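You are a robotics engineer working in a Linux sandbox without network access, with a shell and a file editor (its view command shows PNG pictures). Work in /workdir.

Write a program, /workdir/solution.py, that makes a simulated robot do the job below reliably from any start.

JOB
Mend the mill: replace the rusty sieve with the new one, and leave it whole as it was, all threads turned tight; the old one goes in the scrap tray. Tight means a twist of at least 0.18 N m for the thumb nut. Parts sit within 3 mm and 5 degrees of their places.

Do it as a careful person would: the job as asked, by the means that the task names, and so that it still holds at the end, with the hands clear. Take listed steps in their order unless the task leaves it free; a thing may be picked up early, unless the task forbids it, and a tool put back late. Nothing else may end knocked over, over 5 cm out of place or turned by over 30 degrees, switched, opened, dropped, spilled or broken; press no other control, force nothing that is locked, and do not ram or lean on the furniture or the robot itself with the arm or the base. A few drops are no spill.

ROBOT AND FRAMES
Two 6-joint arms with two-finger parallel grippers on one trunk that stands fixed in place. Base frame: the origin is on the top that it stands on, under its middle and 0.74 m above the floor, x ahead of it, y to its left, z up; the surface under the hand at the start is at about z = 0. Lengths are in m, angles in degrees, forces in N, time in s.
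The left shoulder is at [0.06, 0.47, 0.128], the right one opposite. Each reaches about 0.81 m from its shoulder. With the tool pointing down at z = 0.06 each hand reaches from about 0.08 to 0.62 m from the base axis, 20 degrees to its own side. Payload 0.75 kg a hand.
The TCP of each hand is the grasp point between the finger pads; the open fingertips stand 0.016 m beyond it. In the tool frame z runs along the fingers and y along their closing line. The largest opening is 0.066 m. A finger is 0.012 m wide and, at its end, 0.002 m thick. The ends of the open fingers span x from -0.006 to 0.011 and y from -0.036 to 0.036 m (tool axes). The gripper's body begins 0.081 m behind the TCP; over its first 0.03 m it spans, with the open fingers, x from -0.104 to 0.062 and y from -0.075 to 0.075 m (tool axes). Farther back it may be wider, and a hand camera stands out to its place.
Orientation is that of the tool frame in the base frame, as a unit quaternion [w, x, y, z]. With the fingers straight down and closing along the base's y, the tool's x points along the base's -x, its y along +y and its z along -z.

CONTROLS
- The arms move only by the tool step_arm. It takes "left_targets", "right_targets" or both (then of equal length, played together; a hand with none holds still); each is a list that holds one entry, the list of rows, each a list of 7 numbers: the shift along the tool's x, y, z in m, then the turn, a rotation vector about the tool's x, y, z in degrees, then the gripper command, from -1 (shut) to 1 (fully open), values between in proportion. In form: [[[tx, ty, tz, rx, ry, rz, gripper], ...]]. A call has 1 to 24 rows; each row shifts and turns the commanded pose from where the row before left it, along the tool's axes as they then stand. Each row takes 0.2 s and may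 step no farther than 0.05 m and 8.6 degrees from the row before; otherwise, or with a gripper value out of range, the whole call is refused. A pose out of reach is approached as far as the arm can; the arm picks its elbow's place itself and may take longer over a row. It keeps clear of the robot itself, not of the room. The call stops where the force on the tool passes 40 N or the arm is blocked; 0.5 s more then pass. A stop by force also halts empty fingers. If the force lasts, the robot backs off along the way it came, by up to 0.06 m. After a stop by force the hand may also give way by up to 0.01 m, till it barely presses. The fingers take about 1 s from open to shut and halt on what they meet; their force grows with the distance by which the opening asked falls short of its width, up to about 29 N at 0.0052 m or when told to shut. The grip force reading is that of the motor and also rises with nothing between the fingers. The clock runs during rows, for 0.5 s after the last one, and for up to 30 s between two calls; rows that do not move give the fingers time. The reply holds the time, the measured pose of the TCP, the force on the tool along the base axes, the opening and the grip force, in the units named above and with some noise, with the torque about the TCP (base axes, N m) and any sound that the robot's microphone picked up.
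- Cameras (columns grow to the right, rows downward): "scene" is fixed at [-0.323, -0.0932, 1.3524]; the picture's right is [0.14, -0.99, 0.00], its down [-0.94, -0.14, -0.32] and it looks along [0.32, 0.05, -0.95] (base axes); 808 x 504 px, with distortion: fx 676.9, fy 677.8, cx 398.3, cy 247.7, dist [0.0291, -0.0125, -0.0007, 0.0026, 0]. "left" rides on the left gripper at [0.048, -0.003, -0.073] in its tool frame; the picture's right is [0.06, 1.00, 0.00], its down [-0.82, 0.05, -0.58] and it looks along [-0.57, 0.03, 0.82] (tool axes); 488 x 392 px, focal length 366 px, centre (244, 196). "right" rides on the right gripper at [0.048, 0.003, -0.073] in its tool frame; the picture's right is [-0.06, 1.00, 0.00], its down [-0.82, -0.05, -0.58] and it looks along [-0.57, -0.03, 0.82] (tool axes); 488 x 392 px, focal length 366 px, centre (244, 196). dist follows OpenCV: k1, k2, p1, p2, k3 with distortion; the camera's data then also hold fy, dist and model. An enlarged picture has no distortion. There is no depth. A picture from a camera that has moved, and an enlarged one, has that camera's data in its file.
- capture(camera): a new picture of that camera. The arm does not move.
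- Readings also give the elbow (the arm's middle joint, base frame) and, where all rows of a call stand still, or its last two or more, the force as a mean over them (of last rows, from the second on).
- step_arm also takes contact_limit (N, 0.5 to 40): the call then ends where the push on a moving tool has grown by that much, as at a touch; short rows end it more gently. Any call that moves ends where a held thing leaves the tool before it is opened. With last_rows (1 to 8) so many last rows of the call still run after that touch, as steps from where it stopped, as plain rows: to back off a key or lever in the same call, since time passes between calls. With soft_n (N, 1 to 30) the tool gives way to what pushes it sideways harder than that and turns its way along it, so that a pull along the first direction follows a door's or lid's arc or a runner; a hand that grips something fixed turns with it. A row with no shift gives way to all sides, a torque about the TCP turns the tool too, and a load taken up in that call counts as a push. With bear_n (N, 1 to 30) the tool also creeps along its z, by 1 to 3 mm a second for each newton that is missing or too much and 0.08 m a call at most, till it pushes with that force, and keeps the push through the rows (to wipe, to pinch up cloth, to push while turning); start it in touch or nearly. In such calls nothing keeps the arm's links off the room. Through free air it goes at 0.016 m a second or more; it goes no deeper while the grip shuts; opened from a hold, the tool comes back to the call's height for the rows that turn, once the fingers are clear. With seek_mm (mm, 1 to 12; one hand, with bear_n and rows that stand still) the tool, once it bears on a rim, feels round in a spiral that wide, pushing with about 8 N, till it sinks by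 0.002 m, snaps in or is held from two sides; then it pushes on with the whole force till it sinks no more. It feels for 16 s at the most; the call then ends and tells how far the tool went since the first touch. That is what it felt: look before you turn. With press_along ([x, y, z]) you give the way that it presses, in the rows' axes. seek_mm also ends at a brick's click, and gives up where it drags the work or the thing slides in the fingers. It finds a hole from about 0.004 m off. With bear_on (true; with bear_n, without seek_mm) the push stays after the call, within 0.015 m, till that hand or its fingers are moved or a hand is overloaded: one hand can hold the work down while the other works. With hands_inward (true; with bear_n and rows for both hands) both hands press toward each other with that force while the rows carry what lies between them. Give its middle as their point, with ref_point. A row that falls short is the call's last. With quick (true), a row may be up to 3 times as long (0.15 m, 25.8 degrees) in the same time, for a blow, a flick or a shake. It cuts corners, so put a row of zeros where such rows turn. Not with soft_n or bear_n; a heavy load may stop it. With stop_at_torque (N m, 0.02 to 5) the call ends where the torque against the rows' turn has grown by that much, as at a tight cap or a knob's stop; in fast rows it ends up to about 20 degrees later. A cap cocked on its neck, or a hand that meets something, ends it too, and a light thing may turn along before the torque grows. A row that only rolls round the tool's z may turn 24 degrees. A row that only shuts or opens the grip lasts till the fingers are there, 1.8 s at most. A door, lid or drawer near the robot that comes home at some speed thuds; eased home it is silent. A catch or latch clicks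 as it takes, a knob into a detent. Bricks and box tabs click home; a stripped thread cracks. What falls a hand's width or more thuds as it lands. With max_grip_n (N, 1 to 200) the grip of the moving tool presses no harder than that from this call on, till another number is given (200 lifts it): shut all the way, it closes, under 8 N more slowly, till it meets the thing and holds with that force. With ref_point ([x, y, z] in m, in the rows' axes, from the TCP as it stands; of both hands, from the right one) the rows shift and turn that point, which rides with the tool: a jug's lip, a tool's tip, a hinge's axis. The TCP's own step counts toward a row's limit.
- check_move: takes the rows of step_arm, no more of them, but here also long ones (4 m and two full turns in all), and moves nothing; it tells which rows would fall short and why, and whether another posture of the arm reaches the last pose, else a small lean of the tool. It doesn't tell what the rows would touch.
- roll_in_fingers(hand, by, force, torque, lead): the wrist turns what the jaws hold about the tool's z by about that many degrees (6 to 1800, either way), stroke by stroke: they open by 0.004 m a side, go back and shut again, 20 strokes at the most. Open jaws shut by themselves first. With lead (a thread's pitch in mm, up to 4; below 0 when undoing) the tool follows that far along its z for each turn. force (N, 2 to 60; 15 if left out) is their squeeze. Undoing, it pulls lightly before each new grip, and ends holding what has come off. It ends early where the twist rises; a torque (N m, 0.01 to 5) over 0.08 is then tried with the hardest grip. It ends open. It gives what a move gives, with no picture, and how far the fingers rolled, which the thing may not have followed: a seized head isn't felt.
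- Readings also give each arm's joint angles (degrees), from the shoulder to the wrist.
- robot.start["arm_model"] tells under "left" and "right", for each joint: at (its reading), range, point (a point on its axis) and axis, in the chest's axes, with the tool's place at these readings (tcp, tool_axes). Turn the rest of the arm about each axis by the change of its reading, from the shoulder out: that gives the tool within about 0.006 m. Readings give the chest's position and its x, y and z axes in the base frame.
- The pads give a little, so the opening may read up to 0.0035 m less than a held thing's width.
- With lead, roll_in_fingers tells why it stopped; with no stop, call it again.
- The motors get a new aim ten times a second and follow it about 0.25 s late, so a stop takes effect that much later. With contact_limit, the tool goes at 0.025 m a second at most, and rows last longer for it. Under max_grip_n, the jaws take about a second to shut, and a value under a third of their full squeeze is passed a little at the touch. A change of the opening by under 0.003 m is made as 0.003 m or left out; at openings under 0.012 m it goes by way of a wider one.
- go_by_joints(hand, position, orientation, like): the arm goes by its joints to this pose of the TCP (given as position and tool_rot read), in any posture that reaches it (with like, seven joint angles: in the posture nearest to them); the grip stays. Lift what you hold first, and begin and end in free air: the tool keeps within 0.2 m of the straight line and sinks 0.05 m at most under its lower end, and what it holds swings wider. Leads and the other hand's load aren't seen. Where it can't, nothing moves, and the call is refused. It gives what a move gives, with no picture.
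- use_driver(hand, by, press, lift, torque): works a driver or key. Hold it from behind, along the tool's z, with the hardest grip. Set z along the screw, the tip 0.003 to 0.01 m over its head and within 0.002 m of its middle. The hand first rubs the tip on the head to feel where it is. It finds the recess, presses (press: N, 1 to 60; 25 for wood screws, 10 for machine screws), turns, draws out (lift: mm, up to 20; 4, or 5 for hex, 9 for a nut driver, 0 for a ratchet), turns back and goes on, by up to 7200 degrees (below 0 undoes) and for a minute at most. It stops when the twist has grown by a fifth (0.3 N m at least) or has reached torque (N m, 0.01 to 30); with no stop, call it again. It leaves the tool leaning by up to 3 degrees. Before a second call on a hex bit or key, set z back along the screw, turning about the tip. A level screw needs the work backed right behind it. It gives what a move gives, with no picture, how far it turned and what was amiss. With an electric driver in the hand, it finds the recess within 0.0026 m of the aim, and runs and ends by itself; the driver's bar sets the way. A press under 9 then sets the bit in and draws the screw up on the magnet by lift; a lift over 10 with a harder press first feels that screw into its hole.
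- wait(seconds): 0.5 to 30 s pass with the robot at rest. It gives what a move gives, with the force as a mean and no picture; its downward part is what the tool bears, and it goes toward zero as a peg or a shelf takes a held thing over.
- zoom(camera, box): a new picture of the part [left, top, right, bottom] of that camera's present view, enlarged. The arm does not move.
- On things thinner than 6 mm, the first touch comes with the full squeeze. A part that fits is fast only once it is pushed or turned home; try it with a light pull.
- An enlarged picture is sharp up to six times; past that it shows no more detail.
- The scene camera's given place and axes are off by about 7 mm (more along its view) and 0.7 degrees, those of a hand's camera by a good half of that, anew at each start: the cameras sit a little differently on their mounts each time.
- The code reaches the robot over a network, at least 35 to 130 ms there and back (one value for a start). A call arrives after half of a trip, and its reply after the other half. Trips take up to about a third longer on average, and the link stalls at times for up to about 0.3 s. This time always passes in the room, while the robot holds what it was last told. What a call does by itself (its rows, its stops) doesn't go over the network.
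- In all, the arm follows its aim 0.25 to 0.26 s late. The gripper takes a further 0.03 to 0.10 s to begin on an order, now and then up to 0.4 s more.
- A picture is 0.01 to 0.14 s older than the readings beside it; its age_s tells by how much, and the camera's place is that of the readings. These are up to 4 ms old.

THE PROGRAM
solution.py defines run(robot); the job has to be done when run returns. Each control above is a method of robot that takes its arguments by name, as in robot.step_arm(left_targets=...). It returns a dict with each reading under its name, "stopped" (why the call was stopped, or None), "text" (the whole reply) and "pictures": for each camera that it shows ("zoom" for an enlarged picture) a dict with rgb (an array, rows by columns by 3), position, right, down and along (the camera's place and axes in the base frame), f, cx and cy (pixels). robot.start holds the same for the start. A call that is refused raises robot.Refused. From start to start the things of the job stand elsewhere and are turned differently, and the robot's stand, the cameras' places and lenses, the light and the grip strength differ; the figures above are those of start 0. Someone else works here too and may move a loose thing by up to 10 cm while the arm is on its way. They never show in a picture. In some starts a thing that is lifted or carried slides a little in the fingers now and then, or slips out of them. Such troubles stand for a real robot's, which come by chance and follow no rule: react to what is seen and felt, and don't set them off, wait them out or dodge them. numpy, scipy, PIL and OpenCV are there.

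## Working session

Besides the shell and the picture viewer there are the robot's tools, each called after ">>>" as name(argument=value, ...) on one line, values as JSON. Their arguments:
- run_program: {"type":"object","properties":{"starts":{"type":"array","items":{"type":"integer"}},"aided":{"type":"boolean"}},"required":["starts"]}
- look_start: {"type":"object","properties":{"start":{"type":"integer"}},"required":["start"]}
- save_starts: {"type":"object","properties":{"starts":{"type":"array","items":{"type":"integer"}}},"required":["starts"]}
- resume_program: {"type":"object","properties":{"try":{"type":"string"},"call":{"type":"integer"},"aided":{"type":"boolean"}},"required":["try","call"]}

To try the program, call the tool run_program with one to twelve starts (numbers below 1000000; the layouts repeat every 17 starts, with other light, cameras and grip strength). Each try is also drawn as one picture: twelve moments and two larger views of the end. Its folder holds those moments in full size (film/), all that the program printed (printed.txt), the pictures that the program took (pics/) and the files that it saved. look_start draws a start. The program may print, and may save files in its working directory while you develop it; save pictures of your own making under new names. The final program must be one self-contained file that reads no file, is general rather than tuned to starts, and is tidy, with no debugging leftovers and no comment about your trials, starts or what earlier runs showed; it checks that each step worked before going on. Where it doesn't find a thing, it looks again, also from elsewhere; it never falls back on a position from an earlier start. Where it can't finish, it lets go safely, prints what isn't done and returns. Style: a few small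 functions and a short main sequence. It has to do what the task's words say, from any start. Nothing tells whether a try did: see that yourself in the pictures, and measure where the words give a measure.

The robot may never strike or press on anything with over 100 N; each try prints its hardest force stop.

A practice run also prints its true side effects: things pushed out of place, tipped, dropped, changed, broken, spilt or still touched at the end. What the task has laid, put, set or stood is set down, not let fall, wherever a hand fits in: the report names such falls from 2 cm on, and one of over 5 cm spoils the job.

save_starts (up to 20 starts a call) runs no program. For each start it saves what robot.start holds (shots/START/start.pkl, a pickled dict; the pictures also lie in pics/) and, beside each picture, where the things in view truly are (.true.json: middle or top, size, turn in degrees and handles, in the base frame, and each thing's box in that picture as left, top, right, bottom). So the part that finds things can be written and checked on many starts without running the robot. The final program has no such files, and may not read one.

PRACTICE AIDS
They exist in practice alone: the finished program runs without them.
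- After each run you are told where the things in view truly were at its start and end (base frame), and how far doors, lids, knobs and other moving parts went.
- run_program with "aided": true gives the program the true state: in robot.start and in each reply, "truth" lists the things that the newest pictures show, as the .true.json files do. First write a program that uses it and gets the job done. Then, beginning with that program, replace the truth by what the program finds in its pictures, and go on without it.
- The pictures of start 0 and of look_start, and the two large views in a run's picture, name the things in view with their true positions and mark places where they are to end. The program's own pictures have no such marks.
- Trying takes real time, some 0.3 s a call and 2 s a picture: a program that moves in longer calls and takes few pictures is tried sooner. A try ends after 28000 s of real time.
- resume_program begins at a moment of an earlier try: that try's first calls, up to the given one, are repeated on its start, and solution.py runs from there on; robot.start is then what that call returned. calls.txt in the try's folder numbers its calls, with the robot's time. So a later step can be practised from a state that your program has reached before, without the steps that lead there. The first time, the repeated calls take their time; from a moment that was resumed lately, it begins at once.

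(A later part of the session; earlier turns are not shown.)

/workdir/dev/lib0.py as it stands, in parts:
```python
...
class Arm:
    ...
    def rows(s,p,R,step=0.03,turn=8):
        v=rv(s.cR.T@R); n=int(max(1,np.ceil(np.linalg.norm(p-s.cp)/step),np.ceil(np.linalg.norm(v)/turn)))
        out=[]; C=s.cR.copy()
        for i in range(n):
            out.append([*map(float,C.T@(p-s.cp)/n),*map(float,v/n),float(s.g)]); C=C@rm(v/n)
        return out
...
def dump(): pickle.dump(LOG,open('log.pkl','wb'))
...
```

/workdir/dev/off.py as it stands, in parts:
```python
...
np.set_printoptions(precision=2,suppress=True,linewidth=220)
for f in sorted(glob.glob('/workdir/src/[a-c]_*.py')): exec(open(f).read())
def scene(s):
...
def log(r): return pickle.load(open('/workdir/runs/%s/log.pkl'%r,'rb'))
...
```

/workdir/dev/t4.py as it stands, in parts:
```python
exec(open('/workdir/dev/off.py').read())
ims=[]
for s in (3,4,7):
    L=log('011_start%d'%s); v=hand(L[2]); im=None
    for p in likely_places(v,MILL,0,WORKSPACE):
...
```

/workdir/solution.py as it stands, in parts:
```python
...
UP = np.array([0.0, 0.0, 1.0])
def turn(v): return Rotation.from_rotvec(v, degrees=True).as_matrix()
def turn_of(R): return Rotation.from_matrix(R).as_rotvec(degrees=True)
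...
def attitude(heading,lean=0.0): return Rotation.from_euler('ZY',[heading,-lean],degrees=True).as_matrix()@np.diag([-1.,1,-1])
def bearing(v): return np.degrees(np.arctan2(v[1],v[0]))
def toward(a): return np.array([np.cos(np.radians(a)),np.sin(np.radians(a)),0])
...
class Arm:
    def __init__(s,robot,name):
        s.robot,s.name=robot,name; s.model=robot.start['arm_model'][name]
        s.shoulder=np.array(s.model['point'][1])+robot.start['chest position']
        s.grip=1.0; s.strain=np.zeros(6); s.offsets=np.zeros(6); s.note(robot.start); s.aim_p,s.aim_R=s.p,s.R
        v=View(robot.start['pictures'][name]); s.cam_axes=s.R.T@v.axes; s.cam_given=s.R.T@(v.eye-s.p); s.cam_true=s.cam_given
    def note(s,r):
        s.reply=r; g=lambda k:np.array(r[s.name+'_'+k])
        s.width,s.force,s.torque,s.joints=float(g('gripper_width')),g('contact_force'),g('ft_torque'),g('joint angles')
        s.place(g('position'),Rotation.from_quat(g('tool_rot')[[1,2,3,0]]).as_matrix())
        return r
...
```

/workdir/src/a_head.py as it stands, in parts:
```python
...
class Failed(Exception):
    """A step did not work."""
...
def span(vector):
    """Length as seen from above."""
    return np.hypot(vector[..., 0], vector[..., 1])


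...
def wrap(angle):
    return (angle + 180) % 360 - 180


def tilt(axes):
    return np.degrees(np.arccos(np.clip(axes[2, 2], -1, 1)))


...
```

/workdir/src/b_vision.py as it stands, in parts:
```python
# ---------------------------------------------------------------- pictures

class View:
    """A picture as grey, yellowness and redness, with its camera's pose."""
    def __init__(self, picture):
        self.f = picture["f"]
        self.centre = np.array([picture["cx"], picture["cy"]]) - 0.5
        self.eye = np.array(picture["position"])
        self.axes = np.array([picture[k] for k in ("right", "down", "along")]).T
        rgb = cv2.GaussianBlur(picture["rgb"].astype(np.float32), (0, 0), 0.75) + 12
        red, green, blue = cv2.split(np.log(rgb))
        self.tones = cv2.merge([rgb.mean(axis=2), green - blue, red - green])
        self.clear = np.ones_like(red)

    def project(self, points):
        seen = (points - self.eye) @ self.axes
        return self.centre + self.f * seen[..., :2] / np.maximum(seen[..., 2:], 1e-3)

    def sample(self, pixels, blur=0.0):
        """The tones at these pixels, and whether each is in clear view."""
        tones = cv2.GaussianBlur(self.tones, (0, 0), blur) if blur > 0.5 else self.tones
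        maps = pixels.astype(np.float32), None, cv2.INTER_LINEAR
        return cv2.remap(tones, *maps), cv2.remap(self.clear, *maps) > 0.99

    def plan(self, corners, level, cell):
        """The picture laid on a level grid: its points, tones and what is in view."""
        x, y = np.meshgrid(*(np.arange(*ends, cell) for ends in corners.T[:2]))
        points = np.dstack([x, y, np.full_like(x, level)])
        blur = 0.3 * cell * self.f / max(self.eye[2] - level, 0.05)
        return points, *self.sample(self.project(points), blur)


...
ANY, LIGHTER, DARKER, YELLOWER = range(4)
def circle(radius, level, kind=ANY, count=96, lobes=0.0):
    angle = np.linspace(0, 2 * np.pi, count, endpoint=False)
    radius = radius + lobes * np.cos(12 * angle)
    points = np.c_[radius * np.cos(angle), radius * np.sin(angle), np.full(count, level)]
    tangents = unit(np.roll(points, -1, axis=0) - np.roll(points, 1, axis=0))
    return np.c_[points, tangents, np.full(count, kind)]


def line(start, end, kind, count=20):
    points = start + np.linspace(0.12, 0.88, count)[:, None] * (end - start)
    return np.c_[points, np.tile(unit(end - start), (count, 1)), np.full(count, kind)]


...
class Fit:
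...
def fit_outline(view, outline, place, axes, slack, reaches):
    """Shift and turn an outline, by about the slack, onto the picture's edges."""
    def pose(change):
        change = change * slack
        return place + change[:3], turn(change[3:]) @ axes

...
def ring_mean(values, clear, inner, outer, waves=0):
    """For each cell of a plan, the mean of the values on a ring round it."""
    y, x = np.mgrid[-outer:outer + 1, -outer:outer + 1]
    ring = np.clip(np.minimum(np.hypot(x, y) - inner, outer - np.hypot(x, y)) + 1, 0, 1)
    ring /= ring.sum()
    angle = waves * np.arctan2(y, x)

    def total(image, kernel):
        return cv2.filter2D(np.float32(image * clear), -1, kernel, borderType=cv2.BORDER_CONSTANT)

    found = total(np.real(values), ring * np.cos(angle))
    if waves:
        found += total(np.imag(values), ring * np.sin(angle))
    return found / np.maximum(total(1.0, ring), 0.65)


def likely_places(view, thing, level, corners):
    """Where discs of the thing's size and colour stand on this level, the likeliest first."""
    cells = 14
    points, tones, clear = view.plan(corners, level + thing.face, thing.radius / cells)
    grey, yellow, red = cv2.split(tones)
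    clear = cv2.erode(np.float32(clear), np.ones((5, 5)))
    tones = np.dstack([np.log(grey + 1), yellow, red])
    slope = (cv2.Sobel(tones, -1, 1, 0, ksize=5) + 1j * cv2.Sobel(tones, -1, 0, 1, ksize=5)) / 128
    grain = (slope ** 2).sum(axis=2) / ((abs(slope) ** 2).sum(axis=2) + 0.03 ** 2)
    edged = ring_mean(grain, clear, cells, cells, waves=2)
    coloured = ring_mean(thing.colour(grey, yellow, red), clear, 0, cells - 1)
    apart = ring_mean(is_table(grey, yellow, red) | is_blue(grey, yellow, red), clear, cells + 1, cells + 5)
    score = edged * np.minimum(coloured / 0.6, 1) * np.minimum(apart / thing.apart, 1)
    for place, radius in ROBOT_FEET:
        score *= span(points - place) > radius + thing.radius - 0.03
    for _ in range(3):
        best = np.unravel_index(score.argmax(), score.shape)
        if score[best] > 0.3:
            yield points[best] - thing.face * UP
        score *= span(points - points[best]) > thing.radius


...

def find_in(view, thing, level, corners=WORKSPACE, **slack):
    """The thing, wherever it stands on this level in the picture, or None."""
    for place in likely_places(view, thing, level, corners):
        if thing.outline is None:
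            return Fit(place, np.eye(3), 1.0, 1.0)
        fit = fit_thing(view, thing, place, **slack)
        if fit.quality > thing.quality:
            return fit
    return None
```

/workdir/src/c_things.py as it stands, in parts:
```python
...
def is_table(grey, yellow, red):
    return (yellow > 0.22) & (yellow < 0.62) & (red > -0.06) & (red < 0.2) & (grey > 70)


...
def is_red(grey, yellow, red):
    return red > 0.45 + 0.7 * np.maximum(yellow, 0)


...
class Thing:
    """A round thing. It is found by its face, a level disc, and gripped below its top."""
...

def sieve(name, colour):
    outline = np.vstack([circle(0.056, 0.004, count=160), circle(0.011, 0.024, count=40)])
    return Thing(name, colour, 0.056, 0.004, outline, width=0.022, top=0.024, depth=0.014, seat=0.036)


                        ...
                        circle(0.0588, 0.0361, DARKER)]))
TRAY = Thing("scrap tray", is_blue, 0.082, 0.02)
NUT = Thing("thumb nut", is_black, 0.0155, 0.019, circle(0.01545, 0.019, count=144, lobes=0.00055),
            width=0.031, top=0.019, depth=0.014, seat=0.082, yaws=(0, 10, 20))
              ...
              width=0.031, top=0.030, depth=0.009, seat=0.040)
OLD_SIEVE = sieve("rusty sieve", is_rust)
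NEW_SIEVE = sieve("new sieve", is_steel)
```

View /workdir/dev/m.png

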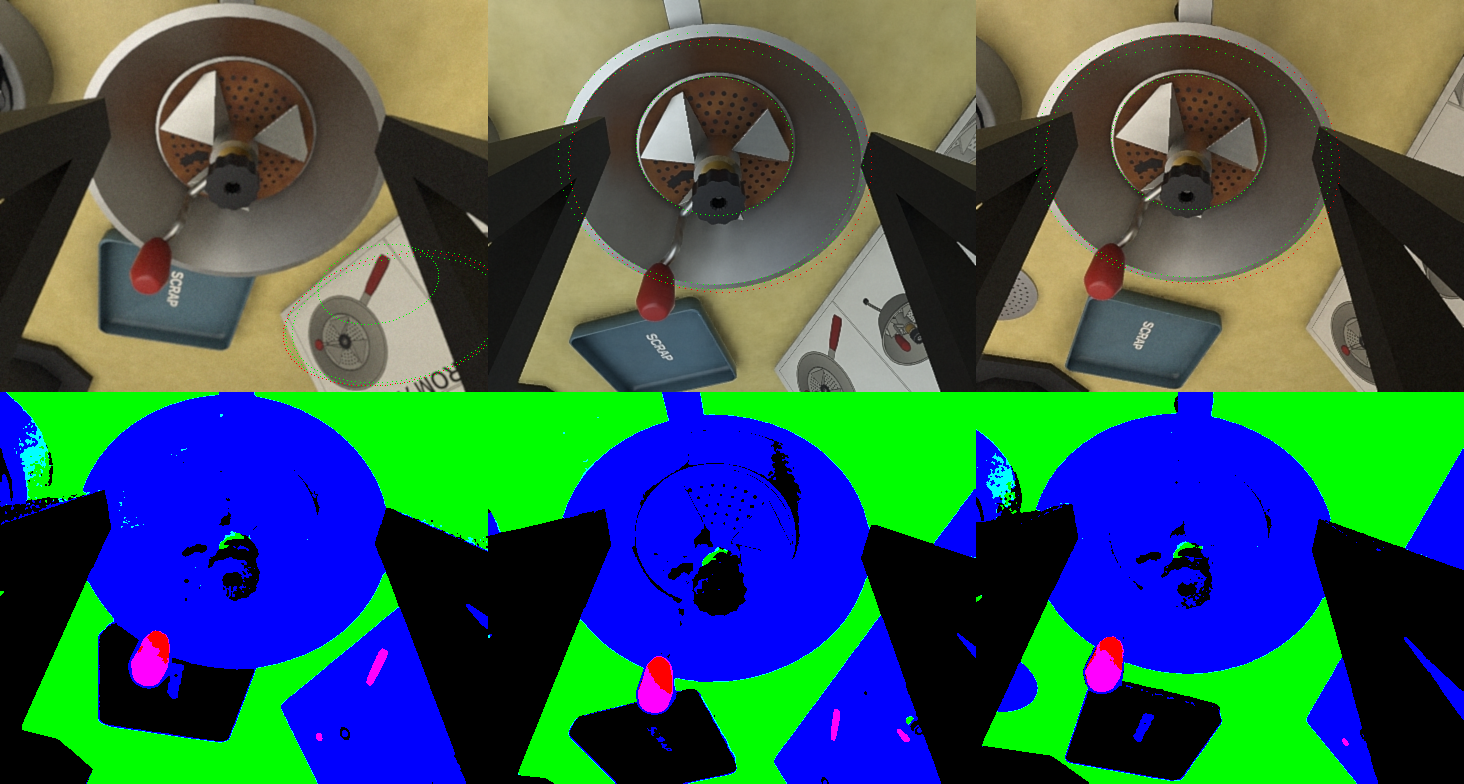

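```bash
cd /workdir; grep -h -o "stopped in row[^']*" runs/011_start*/printed.txt | sed 's/[0-9]\+/N/g' | sort | uniq -c
python3 - <<'E'
s=open('src/b_vision.py').read()
s=s.replace("    cells = 14\n","    cells = 10\n").replace("cells + 1, cells + 5)","cells + 1, cells + 4)")
i=s.index("def find_in")
s=s[:i]+'''def find_in(view, thing, level, corners=WORKSPACE):
    """The thing, wherever it stands on this level in the picture, or None."""
    rise, lean = (0.002, 0.5) if view.surveyed else (0.01, 3.0)
    for place in likely_places(view, thing, level, corners):
        fit = Fit(place, np.eye(3), 1.0, 1.0)
        if thing.outline is None:
            return fit
        if thing.radius > 0.05:
            rim = circle(thing.radius, thing.face, YELLOWER)
            reach = np.ptp(view.project(place + rim[:, :3])[:, 0]) / 10
            fit = fit_outline(view, rim, place, fit.axes, np.array([0.01, 0.01, rise, lean, lean, 0]),
                              np.round(np.geomspace(np.clip(reach, 4, 40), 3, 5)))
        fit = fit_thing(view, thing, fit.place, fit.axes, rise, lean)
        if fit.quality > thing.quality:
            return fit
    return None


def square(middle, half):
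    return middle[:2] + np.array([[-half], [half]])


def red_bearing(view, middle, radius):
    """The bearing of the largest red patch about that far from the middle, or None."""
    points, tones, clear = view.plan(square(middle, radius + 0.08), middle[2], 0.002)
    count, labels = cv2.connectedComponents(np.uint8(is_red(*cv2.split(tones)) & clear))
    patches = [points[labels == k] - middle for k in range(1, count)]
    patches = [p for p in patches if len(p) > 25 and abs(span(p.mean(axis=0)) - radius) < 0.3 * radius]
    return bearing(max(patches, key=len).mean(axis=0)) if patches else None


'''
s=s.replace("        self.clear = np.ones_like(red)\n","        self.clear = np.ones_like(red)\n        self.surveyed = False\n")
s=s.replace('''    def sample(self''','''    def hide(self, pixels):
        cv2.fillConvexPoly(self.clear, cv2.convexHull(np.int32(pixels)), 0)
        cv2.polylines(self.clear, [cv2.convexHull(np.int32(pixels))], True, 0, 7)

    def sample(self''')
open('src/b_vision.py','w').write(s)
s=open('src/c_things.py').read()
i=s.index("def sieve(")
s=s[:i]+'''def hub(radius, level):
    return np.vstack([circle(radius, level, count=64), circle(0.0055, level, count=24)])


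def sieve(name, colour):
    outline = np.vstack([circle(0.056, 0.004, count=240), hub(0.0105, 0.0245)])
    return Thing(name, colour, 0.056, 0.004, outline, width=0.021, top=0.024, depth=0.014,
                 seat=0.036, quality=0.55)


POST_TOP = 0.091
MILL = Thing("mill", is_bowl, 0.0962, 0.084,
             np.vstack([circle(0.0962, 0.084, count=120), circle(0.0904, 0.0842, count=120),
                        circle(0.0588, 0.0361, DARKER)]), quality=0.45)
TRAY = Thing("scrap tray", is_blue, 0.082, 0.02)
NUT = Thing("thumb nut", is_black, 0.016, 0.019, circle(0.01605, 0.019, count=144, lobes=0.00057),
            width=0.0315, top=0.019, depth=0.014, seat=0.082, yaws=(0, 10, 20), quality=0.6)
COLLAR = Thing("brass collar", is_brass, 0.012, 0.012, hub(0.01195, 0.012),
               width=0.024, top=0.012, depth=0.008, seat=0.070)
CRANK = Thing("crank", is_steel, 0.0155, 0.030, hub(0.0155, 0.030),
              width=0.031, top=0.030, depth=0.009, seat=0.040, apart=0.15)
OLD_SIEVE = sieve("rusty sieve", is_rust)
NEW_SIEVE = sieve("new sieve", is_steel)


'''
open('src/c_things.py','w').write(s)
E
cat > src/d_arm.py <<'E'
# ---------------------------------------------------------------- arms

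CLEAR_LEVEL = 0.185  # at this height the hand and its load pass over the mill
FINGERTIP = 0.016


def finger_corners(width, side):
    """The end of a finger as the hand's camera sees it, in the tool frame."""
    corners = np.array([[0.0121, 0.0104, -0.004], [0.0087, 0, FINGERTIP],
                        [-0.0018, 0, FINGERTIP], [-0.0089, 0.0019, -0.004]])
    return (corners + [0, width / 2, 0]) * [1, side, 1]


class Arm:
    """One arm, with three poses: as commanded (aim), as read, and as it truly is."""

    def __init__(self, robot, name):
        self.robot, self.name = robot, name
        self.model = robot.start["arm_model"][name]
        self.shoulder = np.add(self.model["point"][1], robot.start["chest position"]) * FLAT
        self.side = np.sign(self.shoulder[1])
        self.offsets, self.surveyed, self.table = np.zeros(6), False, 0.0
        self.grip, self.lean = 1.0, 0.0
        self.held, self.held_place, self.held_axes = None, None, None
        self.note(robot.start)
        self.aim_place, self.aim_axes = self.place, self.axes
        view = View(robot.start["pictures"][name])
        self.camera_axes = self.axes.T @ view.axes
        self.camera = self.camera_given = self.axes.T @ (view.eye - self.place)

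    def note(self, reply):
        def read(key):
            return np.array(reply[f"{self.name}_{key}"])

        self.width, self.joints = read("gripper_width"), read("joint angles")
        self.push, self.twist = read("contact_force")[2], read("ft_torque")[2]
        self.read_place = read("position")
        self.read_axes = Rotation.from_quat(np.roll(read("tool_rot"), -1)).as_matrix()

    def jacobian(self):
        """The tool's shift and turn for each radian of each joint."""
        frame, origin, axes, points = np.eye(3), np.zeros(3), [], []
        for k, (low, high) in enumerate(self.model["range"]):
            if low < high:
                axis, point = np.array(self.model["axis"][k]), np.array(self.model["point"][k])
                axes.append(frame @ axis)
                points.append(frame @ point + origin)
                frame = frame @ turn(axis * (self.joints[k] - self.model["at"][k]))
                origin = points[-1] - frame @ point
        levers = frame @ self.model["tcp"] + origin - np.array(points)
        return np.hstack([np.cross(axes, levers), axes]).T

    @property
    def place(self):
        return self.read_place + self.jacobian()[:3] @ self.offsets

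    @property
    def axes(self):
        return turn(np.degrees(self.jacobian()[3:] @ self.offsets)) @ self.read_axes

    def play(self, rows, **limits):
        """Run rows of shifts and turns; tell why they were stopped, or None."""
        for first in range(0, len(rows), 24):
            batch = [[*map(float, row), self.grip] for row in rows[first:first + 24]]
            reply = self.robot.step_arm(**{f"{self.name}_targets": [batch]}, **limits)
            self.note(reply)
            if reply["stopped"]:
                self.aim_place, self.aim_axes = self.read_place, self.read_axes
            else:
                for row in batch:
                    self.aim_place = self.aim_place + self.aim_axes @ row[:3]
                    self.aim_axes = self.aim_axes @ turn(row[3:6])
            if self.held and self.width < self.held.width - 0.007:
                lost, self.held = self.held, None
                raise Failed(f"the {lost.name} slipped from the fingers")
            if reply["stopped"]:
                return reply["stopped"]
        return None

    def shift(self, way, spin=(0, 0, 0), step=0.03):
        """Shift and turn the aim, along and about the base axes."""
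        spin = self.aim_axes.T @ spin
        count = int(np.ceil(max(np.linalg.norm(way) / step, np.linalg.norm(spin) / 8.5, 1)))
        return self.play([np.r_[(self.aim_axes @ turn(spin * k / count)).T @ way, spin] / count
                          for k in range(count)])

    def move(self, place, axes):
        """Go straight to about this pose through free air."""
        way = place - self.place + self.read_place - self.aim_place
        spin = turn_of(self.read_axes @ self.axes.T @ axes @ self.aim_axes.T)
        if self.shift(way, spin):
            raise Failed(f"the {self.name} arm met something")

    def travel(self, place, heading, lean=None):
        """Go up, across and down to this pose. The hand turns by way of the front."""
        lean = self.lean if lean is None else lean
        if self.place[2] < CLEAR_LEVEL - 0.025:
            self.move(self.place * FLAT + CLEAR_LEVEL * UP, self.axes)
        above = place * FLAT + max(place[2], CLEAR_LEVEL) * UP
        present = bearing(-self.axes[:, 0])
        if abs(heading - present) > 150:
            self.move((self.place + above) / 2, attitude((heading + present) / 2, lean))
        self.move(above, attitude(heading, lean))
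        if place[2] < CLEAR_LEVEL:
            self.move(place, attitude(heading, lean))

    def rest(self):
        self.travel(self.shoulder + [0.22, 0, 0.22], -40 * self.side, 0)

    def bear(self, depth):
        """Aim this far below the tool; beyond the joints' friction, a millimetre is a newton."""
        self.shift((self.read_place[2] - self.aim_place[2] - depth) * UP)

    def creep(self, goal, rise, gain=0.8, spin=(0, 0, 0)):
        """A step up or down that takes up the joints' slack and steers toward the goal."""
        lead = (self.aim_place[2] - self.read_place[2]) * np.sign(rise)
        rise += np.sign(rise) * max(0.003 - lead, 0)
        steer = np.clip(gain * (goal - self.place) * FLAT, -0.004, 0.004)
        return self.shift(steer + rise * UP, spin, step=0.005)

    def rise(self, height):
        """Go straight up."""
        goal = self.place + height * UP
        for _ in range(20):
            left = goal[2] - self.place[2]
            if left < 0.003:
                return
            if self.creep(goal, min(left + 0.002, 0.012)):
                break
        raise Failed(f"the {self.name} arm is held back")

    def sink(self, goal, axes, beyond=0.0):
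        """Go down to the goal in ever shorter steps, and that far beyond it, or till a touch."""
        for count in range(30):
            level = self.place[2]
            left = level - goal[2]
            if left + beyond < 0.0008:
                return
            step = min(np.clip(left / 2, 0.002, 0.012), left + beyond)
            spin = turn_of(axes @ self.axes.T)
            stopped = self.creep(goal, -step, 0.8 if count else 0.4, spin * (np.linalg.norm(spin) > 0.8))
            if stopped or (self.push > 15 and level - self.place[2] < 0.4 * step):
                return

    def settle(self, goal, axes):
        """Come down exactly to a goal in free air."""
        for attempt in range(4):
            if attempt or self.place[2] < goal[2] + 0.008:
                self.rise(0.015)
            self.sink(goal, axes)
            miss = self.place - goal
            if span(miss) < 0.001 + 0.0003 * attempt and abs(miss[2]) < 0.0018:
                return
        raise Failed(f"the {self.name} hand does not get to its place")

    def jaws(self, width):
        self.grip = float(np.clip(width / 0.033 - 1, -1, 1))
        self.play([np.zeros(6)])

    def roll(self, angle, step=22.5, **limits):
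        """Roll about the fingers; above zero is clockwise as seen from above."""
        count = int(np.ceil(abs(angle) / step))
        return self.play([[0, 0, 0, 0, 0, angle / count]] * count, **limits)

    def look(self, masked=True):
        """A picture from the hand's camera, less the fingers."""
        view = View(self.robot.capture(camera=self.name)["pictures"][self.name])
        self.read_axes = Rotation.from_matrix(view.axes @ self.camera_axes.T).as_matrix()
        self.read_place = view.eye - self.read_axes @ self.camera_given
        place, axes = self.place, self.axes
        view.eye, view.axes = place + axes @ self.camera, axes @ self.camera_axes
        view.surveyed = self.surveyed
        for side in (-1, 1) if masked else ():
            upper, tip, heel, lower = view.project(place + finger_corners(self.width, side) @ axes.T)
            upper, lower = tip + 4 * (upper - tip), heel + 4 * (lower - heel)
            view.hide([upper, tip, heel, lower, [upper[0], lower[1]]])
        return view

    def find_camera(self):
        """Correct the camera's place on the hand by where it sees the fingertips."""
        outline = []
        for side, kind in ((-1, DARKER), (1, LIGHTER)):
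            corners = finger_corners(self.width, side)
            outline += [line(start, end, kind) for start, end in zip(corners, corners[1:])]
        view = self.look(masked=False)
        fit = fit_outline(view, np.vstack(outline), self.place, self.axes,
                          np.array([0.004, 0.004, 0.004, 0.2, 0.2, 0.4]), (30, 20, 10, 5, 3, 2))
        if fit.quality > 0.8:
            tips = np.array([0.003, 0, FINGERTIP])
            self.camera = self.camera + tips - self.axes.T @ (fit.place + fit.axes @ tips - self.place)
        return fit.quality > 0.8

    def look_around(self):
        """Pictures of all the table that this arm reaches."""
        for heading in np.arange(-105, 50, 25) * self.side:
            self.travel(self.shoulder + 0.22 * toward(heading) + 0.3 * UP, heading, -12)
            yield self.look()

    def heading_for(self, place, back=0.0):
        """The easiest heading with which the hand, that far short of a place, clears the robot."""
        def cost(heading):
            hand = place - back * toward(heading)
            nose = hand + 0.1 * toward(heading)
            return (abs(heading - bearing(place - self.shoulder)) / 3000 + max(0.14 - span(nose), 0)
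                    + max(0.21 - span(hand - self.shoulder), 0))

        return min(range(-90, 91, 5), key=cost)


E
cat > src/e_steps.py <<'E'
# ---------------------------------------------------------------- finding things

class Bench:
    """The two arms and what is known of the things on the table."""

    def __init__(self, robot):
        self.robot = robot
        self.arms = [Arm(robot, name) for name in ("left", "right")]
        self.places, self.spots = {}, {}
        self.scene_error = np.zeros(3)
        self.knob = self.knob_home = self.handle = None

    def nearest(self, thing):
        return min(self.arms, key=lambda arm: span(self.places[thing] - arm.shoulder))

    def scene(self, corners):
        """The scene camera's picture of this part of the table."""
        wide = View(self.robot.start["pictures"]["scene"])
        points = np.array([[x, y, z] for x in corners[:, 0] for y in corners[:, 1] for z in (0, 0.1)])
        pixels = np.clip(wide.project(points), 0, wide.clear.shape[::-1]).astype(int)
        box = pixels.min(axis=0).tolist() + pixels.max(axis=0).tolist()
        view = View(self.robot.zoom(camera="scene", box=box)["pictures"]["zoom"])
        view.eye = view.eye - self.scene_error
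        return view

    def outlooks(self, thing):
        """Pictures to search for a thing: the scene camera's, then those of the free hands."""
        if thing in self.places:
            yield self.scene(square(self.places[thing], 0.25))
        yield self.scene(WORKSPACE)
        for arm in self.arms:
            if not arm.held:
                yield from arm.look_around()
                arm.rest()

    def clear(self):
        for arm in self.arms:
            if span(arm.place - arm.shoulder - [0.22, 0, 0]) > 0.02 or arm.place[2] < CLEAR_LEVEL:
                arm.rest()


def search(bench, thing):
    """Find roughly where a thing stands, anywhere on the table."""
    bench.clear()
    for view in bench.outlooks(thing):
        fit = find_in(view, thing, 0.0)
        if fit:
            bench.places[thing] = (fit.place + thing.face * fit.axes[:, 2]) * FLAT
            bench.clear()
            return
    raise Failed(f"the {thing.name} was not found")


def locate(bench, arm, thing):
    """Measure a thing from near by; search for it if it is not where it was."""
    height = 0.16 + 0.6 * thing.radius
    back = thing.radius + 0.22 * height - 0.048
    for _ in range(4):
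        guess = bench.places[thing] * FLAT
        heading = arm.heading_for(guess, back)
        arm.travel(guess - back * toward(heading) + (thing.face + height - 0.073) * UP, heading, 0)
        arm.jaws(0.066)
        fit = find_in(arm.look(), thing, arm.table, square(guess, 0.15 + thing.radius))
        if fit is None:
            search(bench, thing)
            continue
        bench.places[thing] = fit.place + thing.face * (fit.axes[:, 2] - UP)
        if span(fit.place - guess) < 0.03:
            return bench.places[thing]
    raise Failed(f"the {thing.name} cannot be made out from near by")


def survey(bench, arm):
    """Fit the offsets of the arm's joints so that all views show the mill level and in one place."""
    if arm.surveyed:
        return
    place = locate(bench, arm, MILL) * FLAT
    ahead = bearing(place - arm.shoulder)
    arm.lean = float(np.clip(200 * (span(place - arm.shoulder) - 0.5), 0, 17))
    if arm is bench.nearest(MILL):
        arm.lean = 0.0
    terms = [np.diag(1 / np.r_[np.radians([1, 1, 1.5, 2.5, 2.5, 2.5]), np.inf, np.inf, 0.002])]
    values = [np.zeros(9)]
    for swing, lean, back, level in ((0, 0, 0.1, 0.22), (0, 15, 0.13, 0.19), (45, 0, 0.08, 0.2),
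                                     (85, 0, 0.05, 0.19), (0, 0, 0.06, 0.19), (0, 0, 0.03, 0.17)):
        heading = ahead + swing * arm.side
        hand = place - back * toward(heading) + level * UP
        hand -= max(span(hand - arm.shoulder) - 0.52, 0) * toward(ahead)
        arm.travel(hand, heading, lean)
        view = arm.look()
        fit = max(filter(None, [fit_thing(view, MILL, place, rise=0.005, lean=3),
                                find_in(view, MILL, place[2], square(place, 0.2))]),
                  key=lambda fit: fit.quality)
        if fit.quality < 0.62:
            continue
        top, slopes = fit.place + 0.07 * fit.axes[:, 2], arm.jacobian()
        shifts = slopes[:3] + np.cross(slopes[3:].T, top - arm.place).T
        terms += [np.c_[shifts, -np.eye(3)] / 0.0006, np.c_[slopes[3:5], np.zeros((2, 3))] / 0.003,
                  np.c_[slopes[:3], np.zeros((3, 3))] / 0.02]
        values += [(shifts @ arm.offsets - top + 0.07 * UP) / 0.0006,
                   (slopes[3:5] @ arm.offsets + np.cross(fit.axes[:, 2], UP)[:2]) / 0.003, np.zeros(3)]
        answer = np.linalg.lstsq(np.vstack(terms), np.concatenate(values), rcond=None)[0]
        arm.offsets, place = answer[:6], answer[6:]
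    if len(terms) < 12 or np.std(np.vstack(terms) @ answer - np.concatenate(values)) > 1.8:
        arm.offsets = np.zeros(6)
        raise Failed(f"the {arm.name} camera's views of the mill disagree")
    arm.surveyed, arm.table, bench.places[MILL] = True, place[2], place


def check_mill(bench, arm):
    """Measure the mill anew from right above it."""
    view = arm.look()
    if arm.held:
        radius = 0.056 if arm.held is CRANK else arm.held.radius + 0.001
        body = np.vstack([circle(radius, 0), circle(radius, arm.held.face)])[:, :3]
        view.hide(view.project(arm.place + (arm.held_place + body @ arm.held_axes.T) @ arm.axes.T))
    fit = fit_thing(view, MILL, bench.places[MILL], rise=0.0005, lean=0.3)
    if fit.quality < MILL.quality:
        raise Failed("the mill is not where it was")
    bench.places[MILL] = fit.place + MILL.face * (fit.axes[:, 2] - UP)
    return bench.places[MILL]


def handle_bearing(bench):
    """Which way the mill's handle points in the scene camera's picture, or None."""
    bench.clear()
    corners = square(bench.places[MILL], 0.26)
    view = bench.scene(corners)
    mill = find_in(view, MILL, 0.0, corners)
    return mill and red_bearing(view, mill.place + MILL.face * mill.axes[:, 2], 0.19)


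def choose_spots(bench, arm):
    """Choose bare places on the table for the parts that come off."""
    cell, levels = 0.005, (0.0, 0.08)
    free = [False for _ in levels]
    for view in arm.look_around():
        for k, level in enumerate(levels):
            points, tones, clear = view.plan(WORKSPACE, level, cell)
            free[k] = free[k] | (clear & is_table(*cv2.split(tones)))
    low, high = (cell * cv2.distanceTransform(cv2.medianBlur(np.uint8(f), 3), cv2.DIST_L2, 5) for f in free)
    room = np.minimum(low + 0.02, high + 0.01)
    room *= (abs(span(points - arm.shoulder) - 0.34) < 0.12) & (points[..., 0] > 0.1)
    for part, size in ((CRANK, 0.02), (COLLAR, -0.04), (NUT, -0.04)):
        merit = np.minimum(room, 0.12) - 0.05 * span(points - bench.places[MILL])
        best = np.unravel_index(merit.argmax(), merit.shape)
        if room[best] < 0.05:
            raise Failed(f"there is no room for the {part.name}")
        bench.spots[part] = points[best] * FLAT + arm.table * UP
        room = np.minimum(room, span(points - points[best]) - size)


# ---------------------------------------------------------------- handling parts

def grip_place(part, foot, heading):
    """Where the tool has to be to hold a part in the middle of the pads; the nut, on its axis."""
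    return foot + (part.top - part.depth + FINGERTIP) * UP + (part is not NUT) * 0.0025 * toward(heading)


def knob_bearing(arm, foot):
    knob = red_bearing(arm.look(), foot + 0.08 * UP, 0.075)
    if knob is None:
        raise Failed("the crank's knob is not in view")
    return knob


def pick(bench, arm, part):
    """Find a part, on the post or on the table, grip it and lift it clear."""
    mounted = part not in bench.places
    foot = locate(bench, arm, MILL if mounted else part)
    if mounted:
        foot = foot + (POST_TOP - 0.0015 if part is NUT else part.seat) * UP
    heading = arm.heading_for(foot)
    if part is CRANK:
        knob = knob_bearing(arm, foot)
        heading = np.clip(knob, -90, 90)
        bench.knob = knob - heading
    arm.jaws(part.width + 0.018)
    arm.travel(grip_place(part, foot, heading) + 0.03 * UP, heading)
    fit = fit_thing(arm.look(), part, foot)
    if fit.quality < part.quality:
        bench.places[part] = foot
        raise Failed(f"the {part.name} is not where it was")
    foot = fit.place
    arm.settle(grip_place(part, foot, heading), attitude(heading, arm.lean))
    arm.jaws(0)
    if abs(arm.width + 0.0015 - part.width) > 0.003:
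        let_go(arm, part)
        raise Failed(f"the fingers missed the {part.name}")
    arm.held, arm.held_axes = part, arm.axes.T
    arm.held_place = arm.axes.T @ (foot - arm.place) * [1, 0, 1]
    bench.places[part] = foot
    arm.rise(arm.table + POST_TOP + 0.012 - foot[2] if mounted else 0.012)


def check_hold(arm):
    """Measure how the part sits in the fingers."""
    part = arm.held
    fit = fit_thing(arm.look(), part, arm.place + arm.axes @ arm.held_place, arm.axes @ arm.held_axes,
                    rise=0.003, lean=2)
    if fit.quality < part.quality:
        raise Failed(f"the {part.name} cannot be made out in the fingers")
    arm.held_place, arm.held_axes = arm.axes.T @ (fit.place - arm.place), arm.axes.T @ fit.axes


def let_go(arm, part):
    arm.held = None
    arm.bear(0.002)
    arm.jaws(part.width + 0.018)
    arm.rise(0.02)


def set_down(bench, arm, foot):
    """Stand the held part on a level place."""
    part, heading = arm.held, arm.heading_for(foot)
    axes = attitude(heading, arm.lean)
    arm.travel(foot - axes @ arm.held_place + 0.045 * UP, heading)
    bench.places[part] = foot
    check_hold(arm)
    goal = foot - axes @ arm.held_place
    arm.sink(goal, axes, beyond=0.005)
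    if arm.place[2] > goal[2] + 0.007:
        raise Failed(f"something is under the {part.name}")
    let_go(arm, part)


def slip_on(bench, arm, heading):
    """Lower the held part over the post till it sits."""
    part, axes = arm.held, attitude(heading, arm.lean)
    seat = POST_TOP - 0.0015 if part is NUT else part.seat
    arm.travel(bench.places[MILL] - axes @ arm.held_place + (POST_TOP + 0.03) * UP, heading)
    check_hold(arm)
    goal = (bench.places[MILL] if part is NEW_SIEVE else check_mill(bench, arm)) - axes @ arm.held_place
    arm.settle(goal + (POST_TOP + 0.003) * UP, axes)
    arm.sink(goal + (POST_TOP - 0.003) * UP, axes)
    arm.sink(goal + seat * UP, axes, beyond=0.004)
    if abs(arm.place[2] - goal[2] - seat) > 0.004:
        raise Failed(f"the {part.name} does not go down the post")
    del bench.places[part]
    let_go(arm, part)
    fit = fit_thing(arm.look(), part, check_mill(bench, arm) + seat * UP, rise=0.003)
    if fit.quality < part.quality or np.linalg.norm(fit.place - bench.places[MILL] - seat * UP) > 0.003:
        raise Failed(f"the {part.name} does not sit in its place")


# ---------------------------------------------------------------- the nut

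def meet_nut(bench, arm, heading, level):
    """Bring the open fingers round the nut, which is about that high; tell how high it is."""
    if abs(bearing(-arm.axes[:, 0]) - heading) > 10 or span(arm.place - bench.places[MILL]) > 0.01:
        mill = locate(bench, arm, MILL)
        arm.jaws(NUT.width + 0.014)
        arm.travel(grip_place(NUT, mill + level * UP, heading) + 0.03 * UP, heading)
    nut = fit_thing(arm.look(), NUT, bench.places[MILL] + level * UP, rise=0.003)
    if nut.quality < NUT.quality:
        raise Failed("the thumb nut is not on the post")
    top = nut.place + NUT.top * nut.axes[:, 2]
    bench.places[MILL] = top * FLAT + bench.places[MILL] * UP
    goal = grip_place(NUT, top - NUT.top * UP, heading)
    if span(goal - arm.place) > 0.0018 or abs(goal[2] - arm.place[2]) > 0.003:
        arm.settle(goal, attitude(heading))
    return top[2] - NUT.top - bench.places[MILL][2]


def stroke(arm, work):
    """Grip the nut, bear on it so that the mill stays put, do the work and roll back."""
    start = bearing(-arm.aim_axes[:, 0])
    arm.jaws(0)
    if abs(arm.width + 0.0015 - NUT.width) > 0.003:
        let_go(arm, NUT)
        raise Failed("the fingers missed the thumb nut")
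    outcome = work()
    arm.bear(0.002)
    arm.jaws(NUT.width + 0.014)
    arm.roll(bearing(-arm.aim_axes[:, 0]) - start)
    return outcome


def unscrew(bench, arm):
    """Turn the nut left till it is at the post's end and rises no more."""
    def work():
        arm.bear(0.007)
        arm.roll(-180)

    levels = [NUT.seat]
    for _ in range(24):
        levels.append(meet_nut(bench, arm, -90, levels[-1]))
        if len(levels) > 4 and levels[-1] > POST_TOP - 0.004 and levels[-1] - levels[-4] < 0.0009:
            arm.rise(0.02)
            return
        stroke(arm, work)
    raise Failed("the thumb nut does not come off")


def tighten(bench, arm):
    """Turn the nut right, at the end in small steps, till it is tight."""
    def work():
        arm.bear(0.011)
        arm.roll(180, step=12, stop_at_torque=0.15)
        while bearing(-arm.aim_axes[:, 0]) > -85:
            arm.bear(0.012)
            arm.roll(4)
            if arm.twist > TIGHT:
                return True
        return False

    level = POST_TOP - 0.0015
    for _ in range(24):
        level = meet_nut(bench, arm, 90, level)
        if stroke(arm, work):
            level = meet_nut(bench, arm, 90, level)
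            arm.rise(0.02)
            if level > NUT.seat + 0.0025:
                raise Failed("the thumb nut binds before it is down")
            return
    raise Failed("the thumb nut does not get tight")


TIGHT = 0.38


# ---------------------------------------------------------------- the job

def get_ready(bench):
    for arm in bench.arms:
        arm.rest()
        if not (arm.find_camera() or any(arm.find_camera() for _ in arm.look_around())):
            raise Failed(f"the {arm.name} camera does not see the fingers")
    for thing in (MILL, NEW_SIEVE, TRAY):
        search(bench, thing)
    rough, fitter = bench.places[MILL], bench.nearest(MILL)
    bench.handle = handle_bearing(bench)
    survey(bench, fitter)
    bench.scene_error = rough - bench.places[MILL] * FLAT
    bench.knob_home = knob_bearing(fitter, locate(bench, fitter, MILL) + CRANK.seat * UP)
    choose_spots(bench, fitter)


def run(robot):
    bench = Bench(robot)
    get_ready(bench)
    fitter, carrier = bench.nearest(MILL), bench.nearest(NEW_SIEVE)
    unscrew(bench, fitter)
    for part in (NUT, COLLAR, CRANK):
        pick(bench, fitter, part)
        set_down(bench, fitter, bench.spots[part])
    bench.clear()
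    survey(bench, carrier)
    tray = locate(bench, carrier, TRAY)
    pick(bench, carrier, OLD_SIEVE)
    set_down(bench, carrier, tray + 0.004 * UP)
    locate(bench, carrier, OLD_SIEVE)
    heading = carrier.heading_for(locate(bench, carrier, MILL))
    pick(bench, carrier, NEW_SIEVE)
    slip_on(bench, carrier, heading)
    handle = handle_bearing(bench)
    if None not in (handle, bench.handle):
        bench.knob_home += wrap(handle - bench.handle)
    for part in (CRANK, COLLAR, NUT):
        heading = fitter.heading_for(locate(bench, fitter, MILL))
        pick(bench, fitter, part)
        slip_on(bench, fitter, bench.knob_home - bench.knob if part is CRANK else heading)
    tighten(bench, fitter)
    bench.clear()
E
cat > dev/harness.py <<'E'


# ======== harness
import pickle, traceback, functools, inspect
np.set_printoptions(precision=1, suppress=True, linewidth=250)
LOG=[]; STATE=dict(t=0,n=0,depth=0,truth=None,tag='')
def fmt(x):
    if isinstance(x,Thing): return x.name
    if isinstance(x,Arm): return x.name
    if isinstance(x,(Bench,View)) or callable(x): return ''
    if isinstance(x,Fit): return 'Fit(%s tilt %.1f q %.2f seen %.2f)'%(x.place*1e3,tilt(x.axes),x.quality,x.seen)
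    if isinstance(x,np.ndarray): return str(x*1e3) if x.shape==(3,) else ''
    if isinstance(x,float): return '%.4g'%x
    return str(x)
def say(*a): print('%6.1f #%d'%(STATE['t'],STATE['n']),'. '*STATE['depth']+' '.join(str(x) for x in a if str(x)))
def traced(f,enter=True,extra=None):
    @functools.wraps(f)
    def g(*a,**k):
        head=f.__name__+' '+' '.join(s for s in map(fmt,a) if s); old=STATE['tag']
        if enter: say('>',head); STATE['tag']=head
        STATE['depth']+=1
        try: r=f(*a,**k)
        except Failed as e:
            if not getattr(e,'told',0): e.told=1; say('FAILED',e)
            raise
        finally: STATE['depth']-=1; STATE['tag']=old
        if r is not None or not enter or extra: say('<',head,'=',fmt(r),extra(r,*a) if extra else '')
        return r
    return g
TN={'mill':'food mill bowl','crank':'paddle crank'}
def true_of(r,view,thing,*a):
    LOG[-1].setdefault('fits',[]).append((thing.name,r and (r.place,r.axes,r.quality)))
    t={t['name']:t for t in STATE['truth'] or []}.get(TN.get(thing.name,thing.name))
    return 'pic %d'%(len(LOG)-1)+(' true %s yaw %s tilt %s'%(np.int32(np.round(np.r_[t['centre'][:2],t['foot_top_z'][0]]*1e3)),t['yaw'],t['tilt']) if t else '')
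for _n in 'search locate survey check_mill handle_bearing knob_bearing pick set_down slip_on unscrew tighten get_ready let_go park scrap mount right_up'.split():
    if _n in globals(): globals()[_n]=traced(globals()[_n])
meet_nut=traced(meet_nut,False)
choose_spots=traced(choose_spots,True,lambda r,b,*a:{k.name:fmt(v) for k,v in b.spots.items()})
check_hold=(lambda f:lambda arm:(lambda old,r:say('hold',old*1e3,'->',arm.held_place*1e3,'w',arm.width) or r)(arm.held_place,f(arm)))(check_hold)
_fit=fit_thing
def fit_thing(*a,**k): return _fit(*a,**k) if inspect.stack(0)[1].function=='find_in' else traced(_fit,False,true_of)(*a,**k)
find_in=traced(find_in,False,true_of)
Arm.find_camera=traced(Arm.find_camera,False,lambda r,a:fmt(a.camera-a.camera_given))
H=[]
_creep=Arm.creep
def creep(s,goal,*a,**k):
    r=_creep(s,goal,*a,**k); H.append('%.1f,%.1f,%.1f|%.0f,%.0f'%(*((s.place-goal)*1e3),(s.read_place[2]-s.aim_place[2])*1e3,s.push)); return r
Arm.creep=creep
def hist(*a):
    s=' '.join(H); H.clear(); return s
Arm.sink=traced(Arm.sink,False,hist); Arm.rise=traced(Arm.rise,False,hist)
Arm.roll=traced(Arm.roll,False,lambda r,a,*x:'twist %.2f push %.0f w %.4f'%(a.twist,a.push,a.width))
_look=Arm.look
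def look(s,*a,**k):
    v=_look(s,*a,**k); LOG[-1].update(h=s.name,eye=v.eye,axes=v.axes,p=s.place,R=s.axes,w=float(s.width),surveyed=s.surveyed); return v
Arm.look=look
class Spy:
    def __init__(s,robot): s.r=robot; s.start=robot.start; s.Refused=robot.Refused
    def __getattr__(s,n):
        def call(**k):
            r=getattr(s.r,n)(**k); STATE['n']+=1; STATE['t']=r.get('time_s',STATE['t'])
            for p in (r.get('pictures') or {}).values():
                STATE['truth']=r.get('truth'); v=View(p); LOG.append(dict(tag=STATE['tag'],h='scene',pic=p,eye=v.eye,axes=v.axes,truth=r.get('truth'),n=STATE['n']))
            if n not in ('capture','zoom'):
                x=[l[:170] for l in r['text'].split('\n') if not l.startswith(('left_','right_','chest','time_s','stops so'))]
                if x: say('NOTE',x)
            return r
        return call
_run=run
def run(robot):
    try: _run(Spy(robot)); say('END')
    except Exception: say('CRASH',traceback.format_exc()[-700:])
    finally: pickle.dump(LOG,open('log.pkl','wb')); print(' '*3000)
E
cat > dev/build.sh <<'E'
cd /workdir; cat src/[a-e]_*.py > solution.py; [ "$1" = final ] || cat dev/harness.py >> solution.py; python3 -c "import solution" && rm -rf __pycache__; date
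E
sh dev/build.sh
cat > dev/t3.py <<'E'
exec(open('/workdir/dev/off.py').read())
def two(view,thing,level,tr):
    f=find_in(view,thing,level)
    return '%s %s'%(thing.name[-5:],f and '%s%.2f'%('*' if span(f.place-tr)<0.05 else '',f.quality))
for s in range(17):
    v,T=scene(s); g=lambda n:np.array(T[n]['centre'])
    m=g('rusty sieve') if 'rusty sieve' in T else g('thumb nut')
    print(s,two(v,MILL,0,m),two(v,NEW_SIEVE,0,g('new sieve')),two(v,TRAY,0,g('scrap tray')),end=' | ' if s%2==0 else '\n')
for s in (16,12,13,3,4,7):
    L=log('011_start%d'%s)
    print(s,*[two(hand(L[i]),th,0,tr) for th,i,tr in ((MILL,2,L[2]['mill'][0]),(MILL,3,L[3]['mill'][0]),(NUT,29,L[27]['p']),(NUT,28,L[27]['p']),(NEW_SIEVE,63,L[66]['p']))])
E
python3 dev/t3.py
```

```text
     15 stopped in row N (left hand): the force on the tool passed its limit at N N (the readings are from after the stop); the commanded pose is now the measured one
      2 stopped in row N (left hand): the held thing left the tool; the commanded pose is now the measured one
      4 stopped in row N (right hand): the force on the tool passed its limit at N N (the readings are from after the stop); the commanded pose is now the measured one
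      1 stopped in row N (right hand): the held thing left the tool; the commanded pose is now the measured one
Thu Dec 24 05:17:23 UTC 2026
0 mill *0.72 sieve *0.84  tray *1.00 | 1 mill *0.57 sieve *0.79  tray *1.00
2 mill *0.92 sieve *0.87  tray *1.00 | 3 mill *0.85 sieve *0.85  tray *1.00
4 mill *0.93 sieve *0.73  tray *1.00 | 5 mill *0.93 sieve *0.92  tray *1.00
6 mill *0.92 sieve *0.88  tray *1.00 | 7 mill *0.82 sieve *0.79  tray *1.00
8 mill *0.77 sieve *0.88  tray *1.00 | 9 mill *0.52 sieve *0.84  tray *1.00
10 mill *0.93 sieve *0.75  tray *1.00 | 11 mill *0.90 sieve *0.81  tray *1.00
12 mill *0.90 sieve *0.88  tray *1.00 | 13 mill *0.99 sieve *0.90  tray *1.00
14 mill *0.80 sieve *0.85  tray *1.00 | 15 mill *0.74 sieve *0.62  tray *1.00
16 mill *0.94 sieve *0.86  tray *1.00 | 16 mill None mill None b nut *1.00 b nut *1.00 sieve *0.92
12 mill *0.90 mill None b nut *1.00 b nut *1.00 sieve *0.91
13 mill None mill None b nut *1.00 b nut *1.00 sieve *0.80
3 mill None mill None b nut *1.00 b nut *1.00 sieve *0.83
4 mill *0.88 mill None b nut *1.00 b nut *1.00 sieve *0.95
7 mill *0.89 mill *0.82 b nut *1.00 b nut *1.00 sieve *0.91
```

```bash
cd /workdir; cat > dev/t4.py <<'E'
src=open('/workdir/dev/off.py').read().replace("exec(open(f).read())","exec(open(f).read().replace('    for _ in range(3):\\n        best','    global D; D=(points,edged,coloured,apart,score.copy(),clear,grain,grey)\\n    for _ in range(3):\\n        best'))")
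exec(src); ims=[]
for s in (16,13,3):
  for i in (2,3):
    L=log('011_start%d'%s); v=hand(L[i]); tr=L[i]['mill'][0]; c=list(likely_places(v,MILL,0,WORKSPACE))
    near=span(D[0]-tr)<0.02; b=np.unravel_index((D[1]*near).argmax(),near.shape); print(s,i,[round(float(x[b]),2) for x in D[1:5]],[(p-tr)*1e3 for p in c])
E
python3 dev/t4.py
```

```text
16 2 [0.31, 0.98, 0.34, 0.21] []
16 3 [0.34, 0.93, 0.42, 0.29] []
13 2 [0.34, 0.93, 0.37, 0.25] []
13 3 [0.34, 0.91, 0.33, 0.23] [array([ -41.94, -165.51,    1.22])]
3 2 [0.25, 0.94, 0.24, 0.12] [array([ 182.76, -100.17,    5.44])]
3 3 [0.24, 0.95, 0.22, 0.1] []
```

```bash
cd /workdir; sed -i 's/total(1.0, ring), 0.65)/total(1.0, ring), 0.45)/; s/score\[best\] > 0.3/score[best] > 0.25/; s/cv2.erode(np.float32(clear), np.ones((5, 5)))/cv2.erode(np.float32(clear), np.ones((3, 3)))/' src/b_vision.py; sed -i 's/height = 0.16 + 0.6 \* thing.radius/height = 0.14 + 1.4 * thing.radius/' src/e_steps.py; python3 dev/t3.py; sh dev/build.sh
```

```text
0 mill *0.72 sieve *0.84  tray *1.00 | 1 mill *0.57 sieve *0.79  tray *1.00
2 mill *0.92 sieve *0.87  tray *1.00 | 3 mill *0.85 sieve *0.85  tray *1.00
4 mill *0.93 sieve *0.73  tray *1.00 | 5 mill *0.93 sieve *0.92  tray *1.00
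6 mill *0.92 sieve *0.88  tray *1.00 | 7 mill *0.82 sieve *0.79  tray *1.00
8 mill *0.77 sieve *0.88  tray *1.00 | 9 mill *0.52 sieve *0.84  tray *1.00
10 mill *0.93 sieve *0.75  tray *1.00 | 11 mill *0.90 sieve *0.81  tray *1.00
12 mill *0.90 sieve *0.88  tray *1.00 | 13 mill *0.99 sieve *0.90  tray *1.00
14 mill *0.80 sieve *0.85  tray *1.00 | 15 mill *0.74 sieve *0.62  tray *1.00
16 mill *0.94 sieve *0.86  tray *1.00 | 16 mill *0.88 mill *0.79 b nut *1.00 b nut *1.00 sieve *0.92
12 mill *0.90 mill *0.87 b nut *1.00 b nut *1.00 sieve None
13 mill *0.87 mill *0.79 b nut *1.00 b nut *1.00 sieve *0.80
3 mill *0.84 mill *0.81 b nut *1.00 b nut *1.00 sieve *0.83
4 mill *0.88 mill *0.82 b nut *1.00 b nut *1.00 sieve *0.95
7 mill *0.89 mill *0.82 b nut *1.00 b nut *1.00 sieve *0.91
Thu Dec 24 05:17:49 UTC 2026
```

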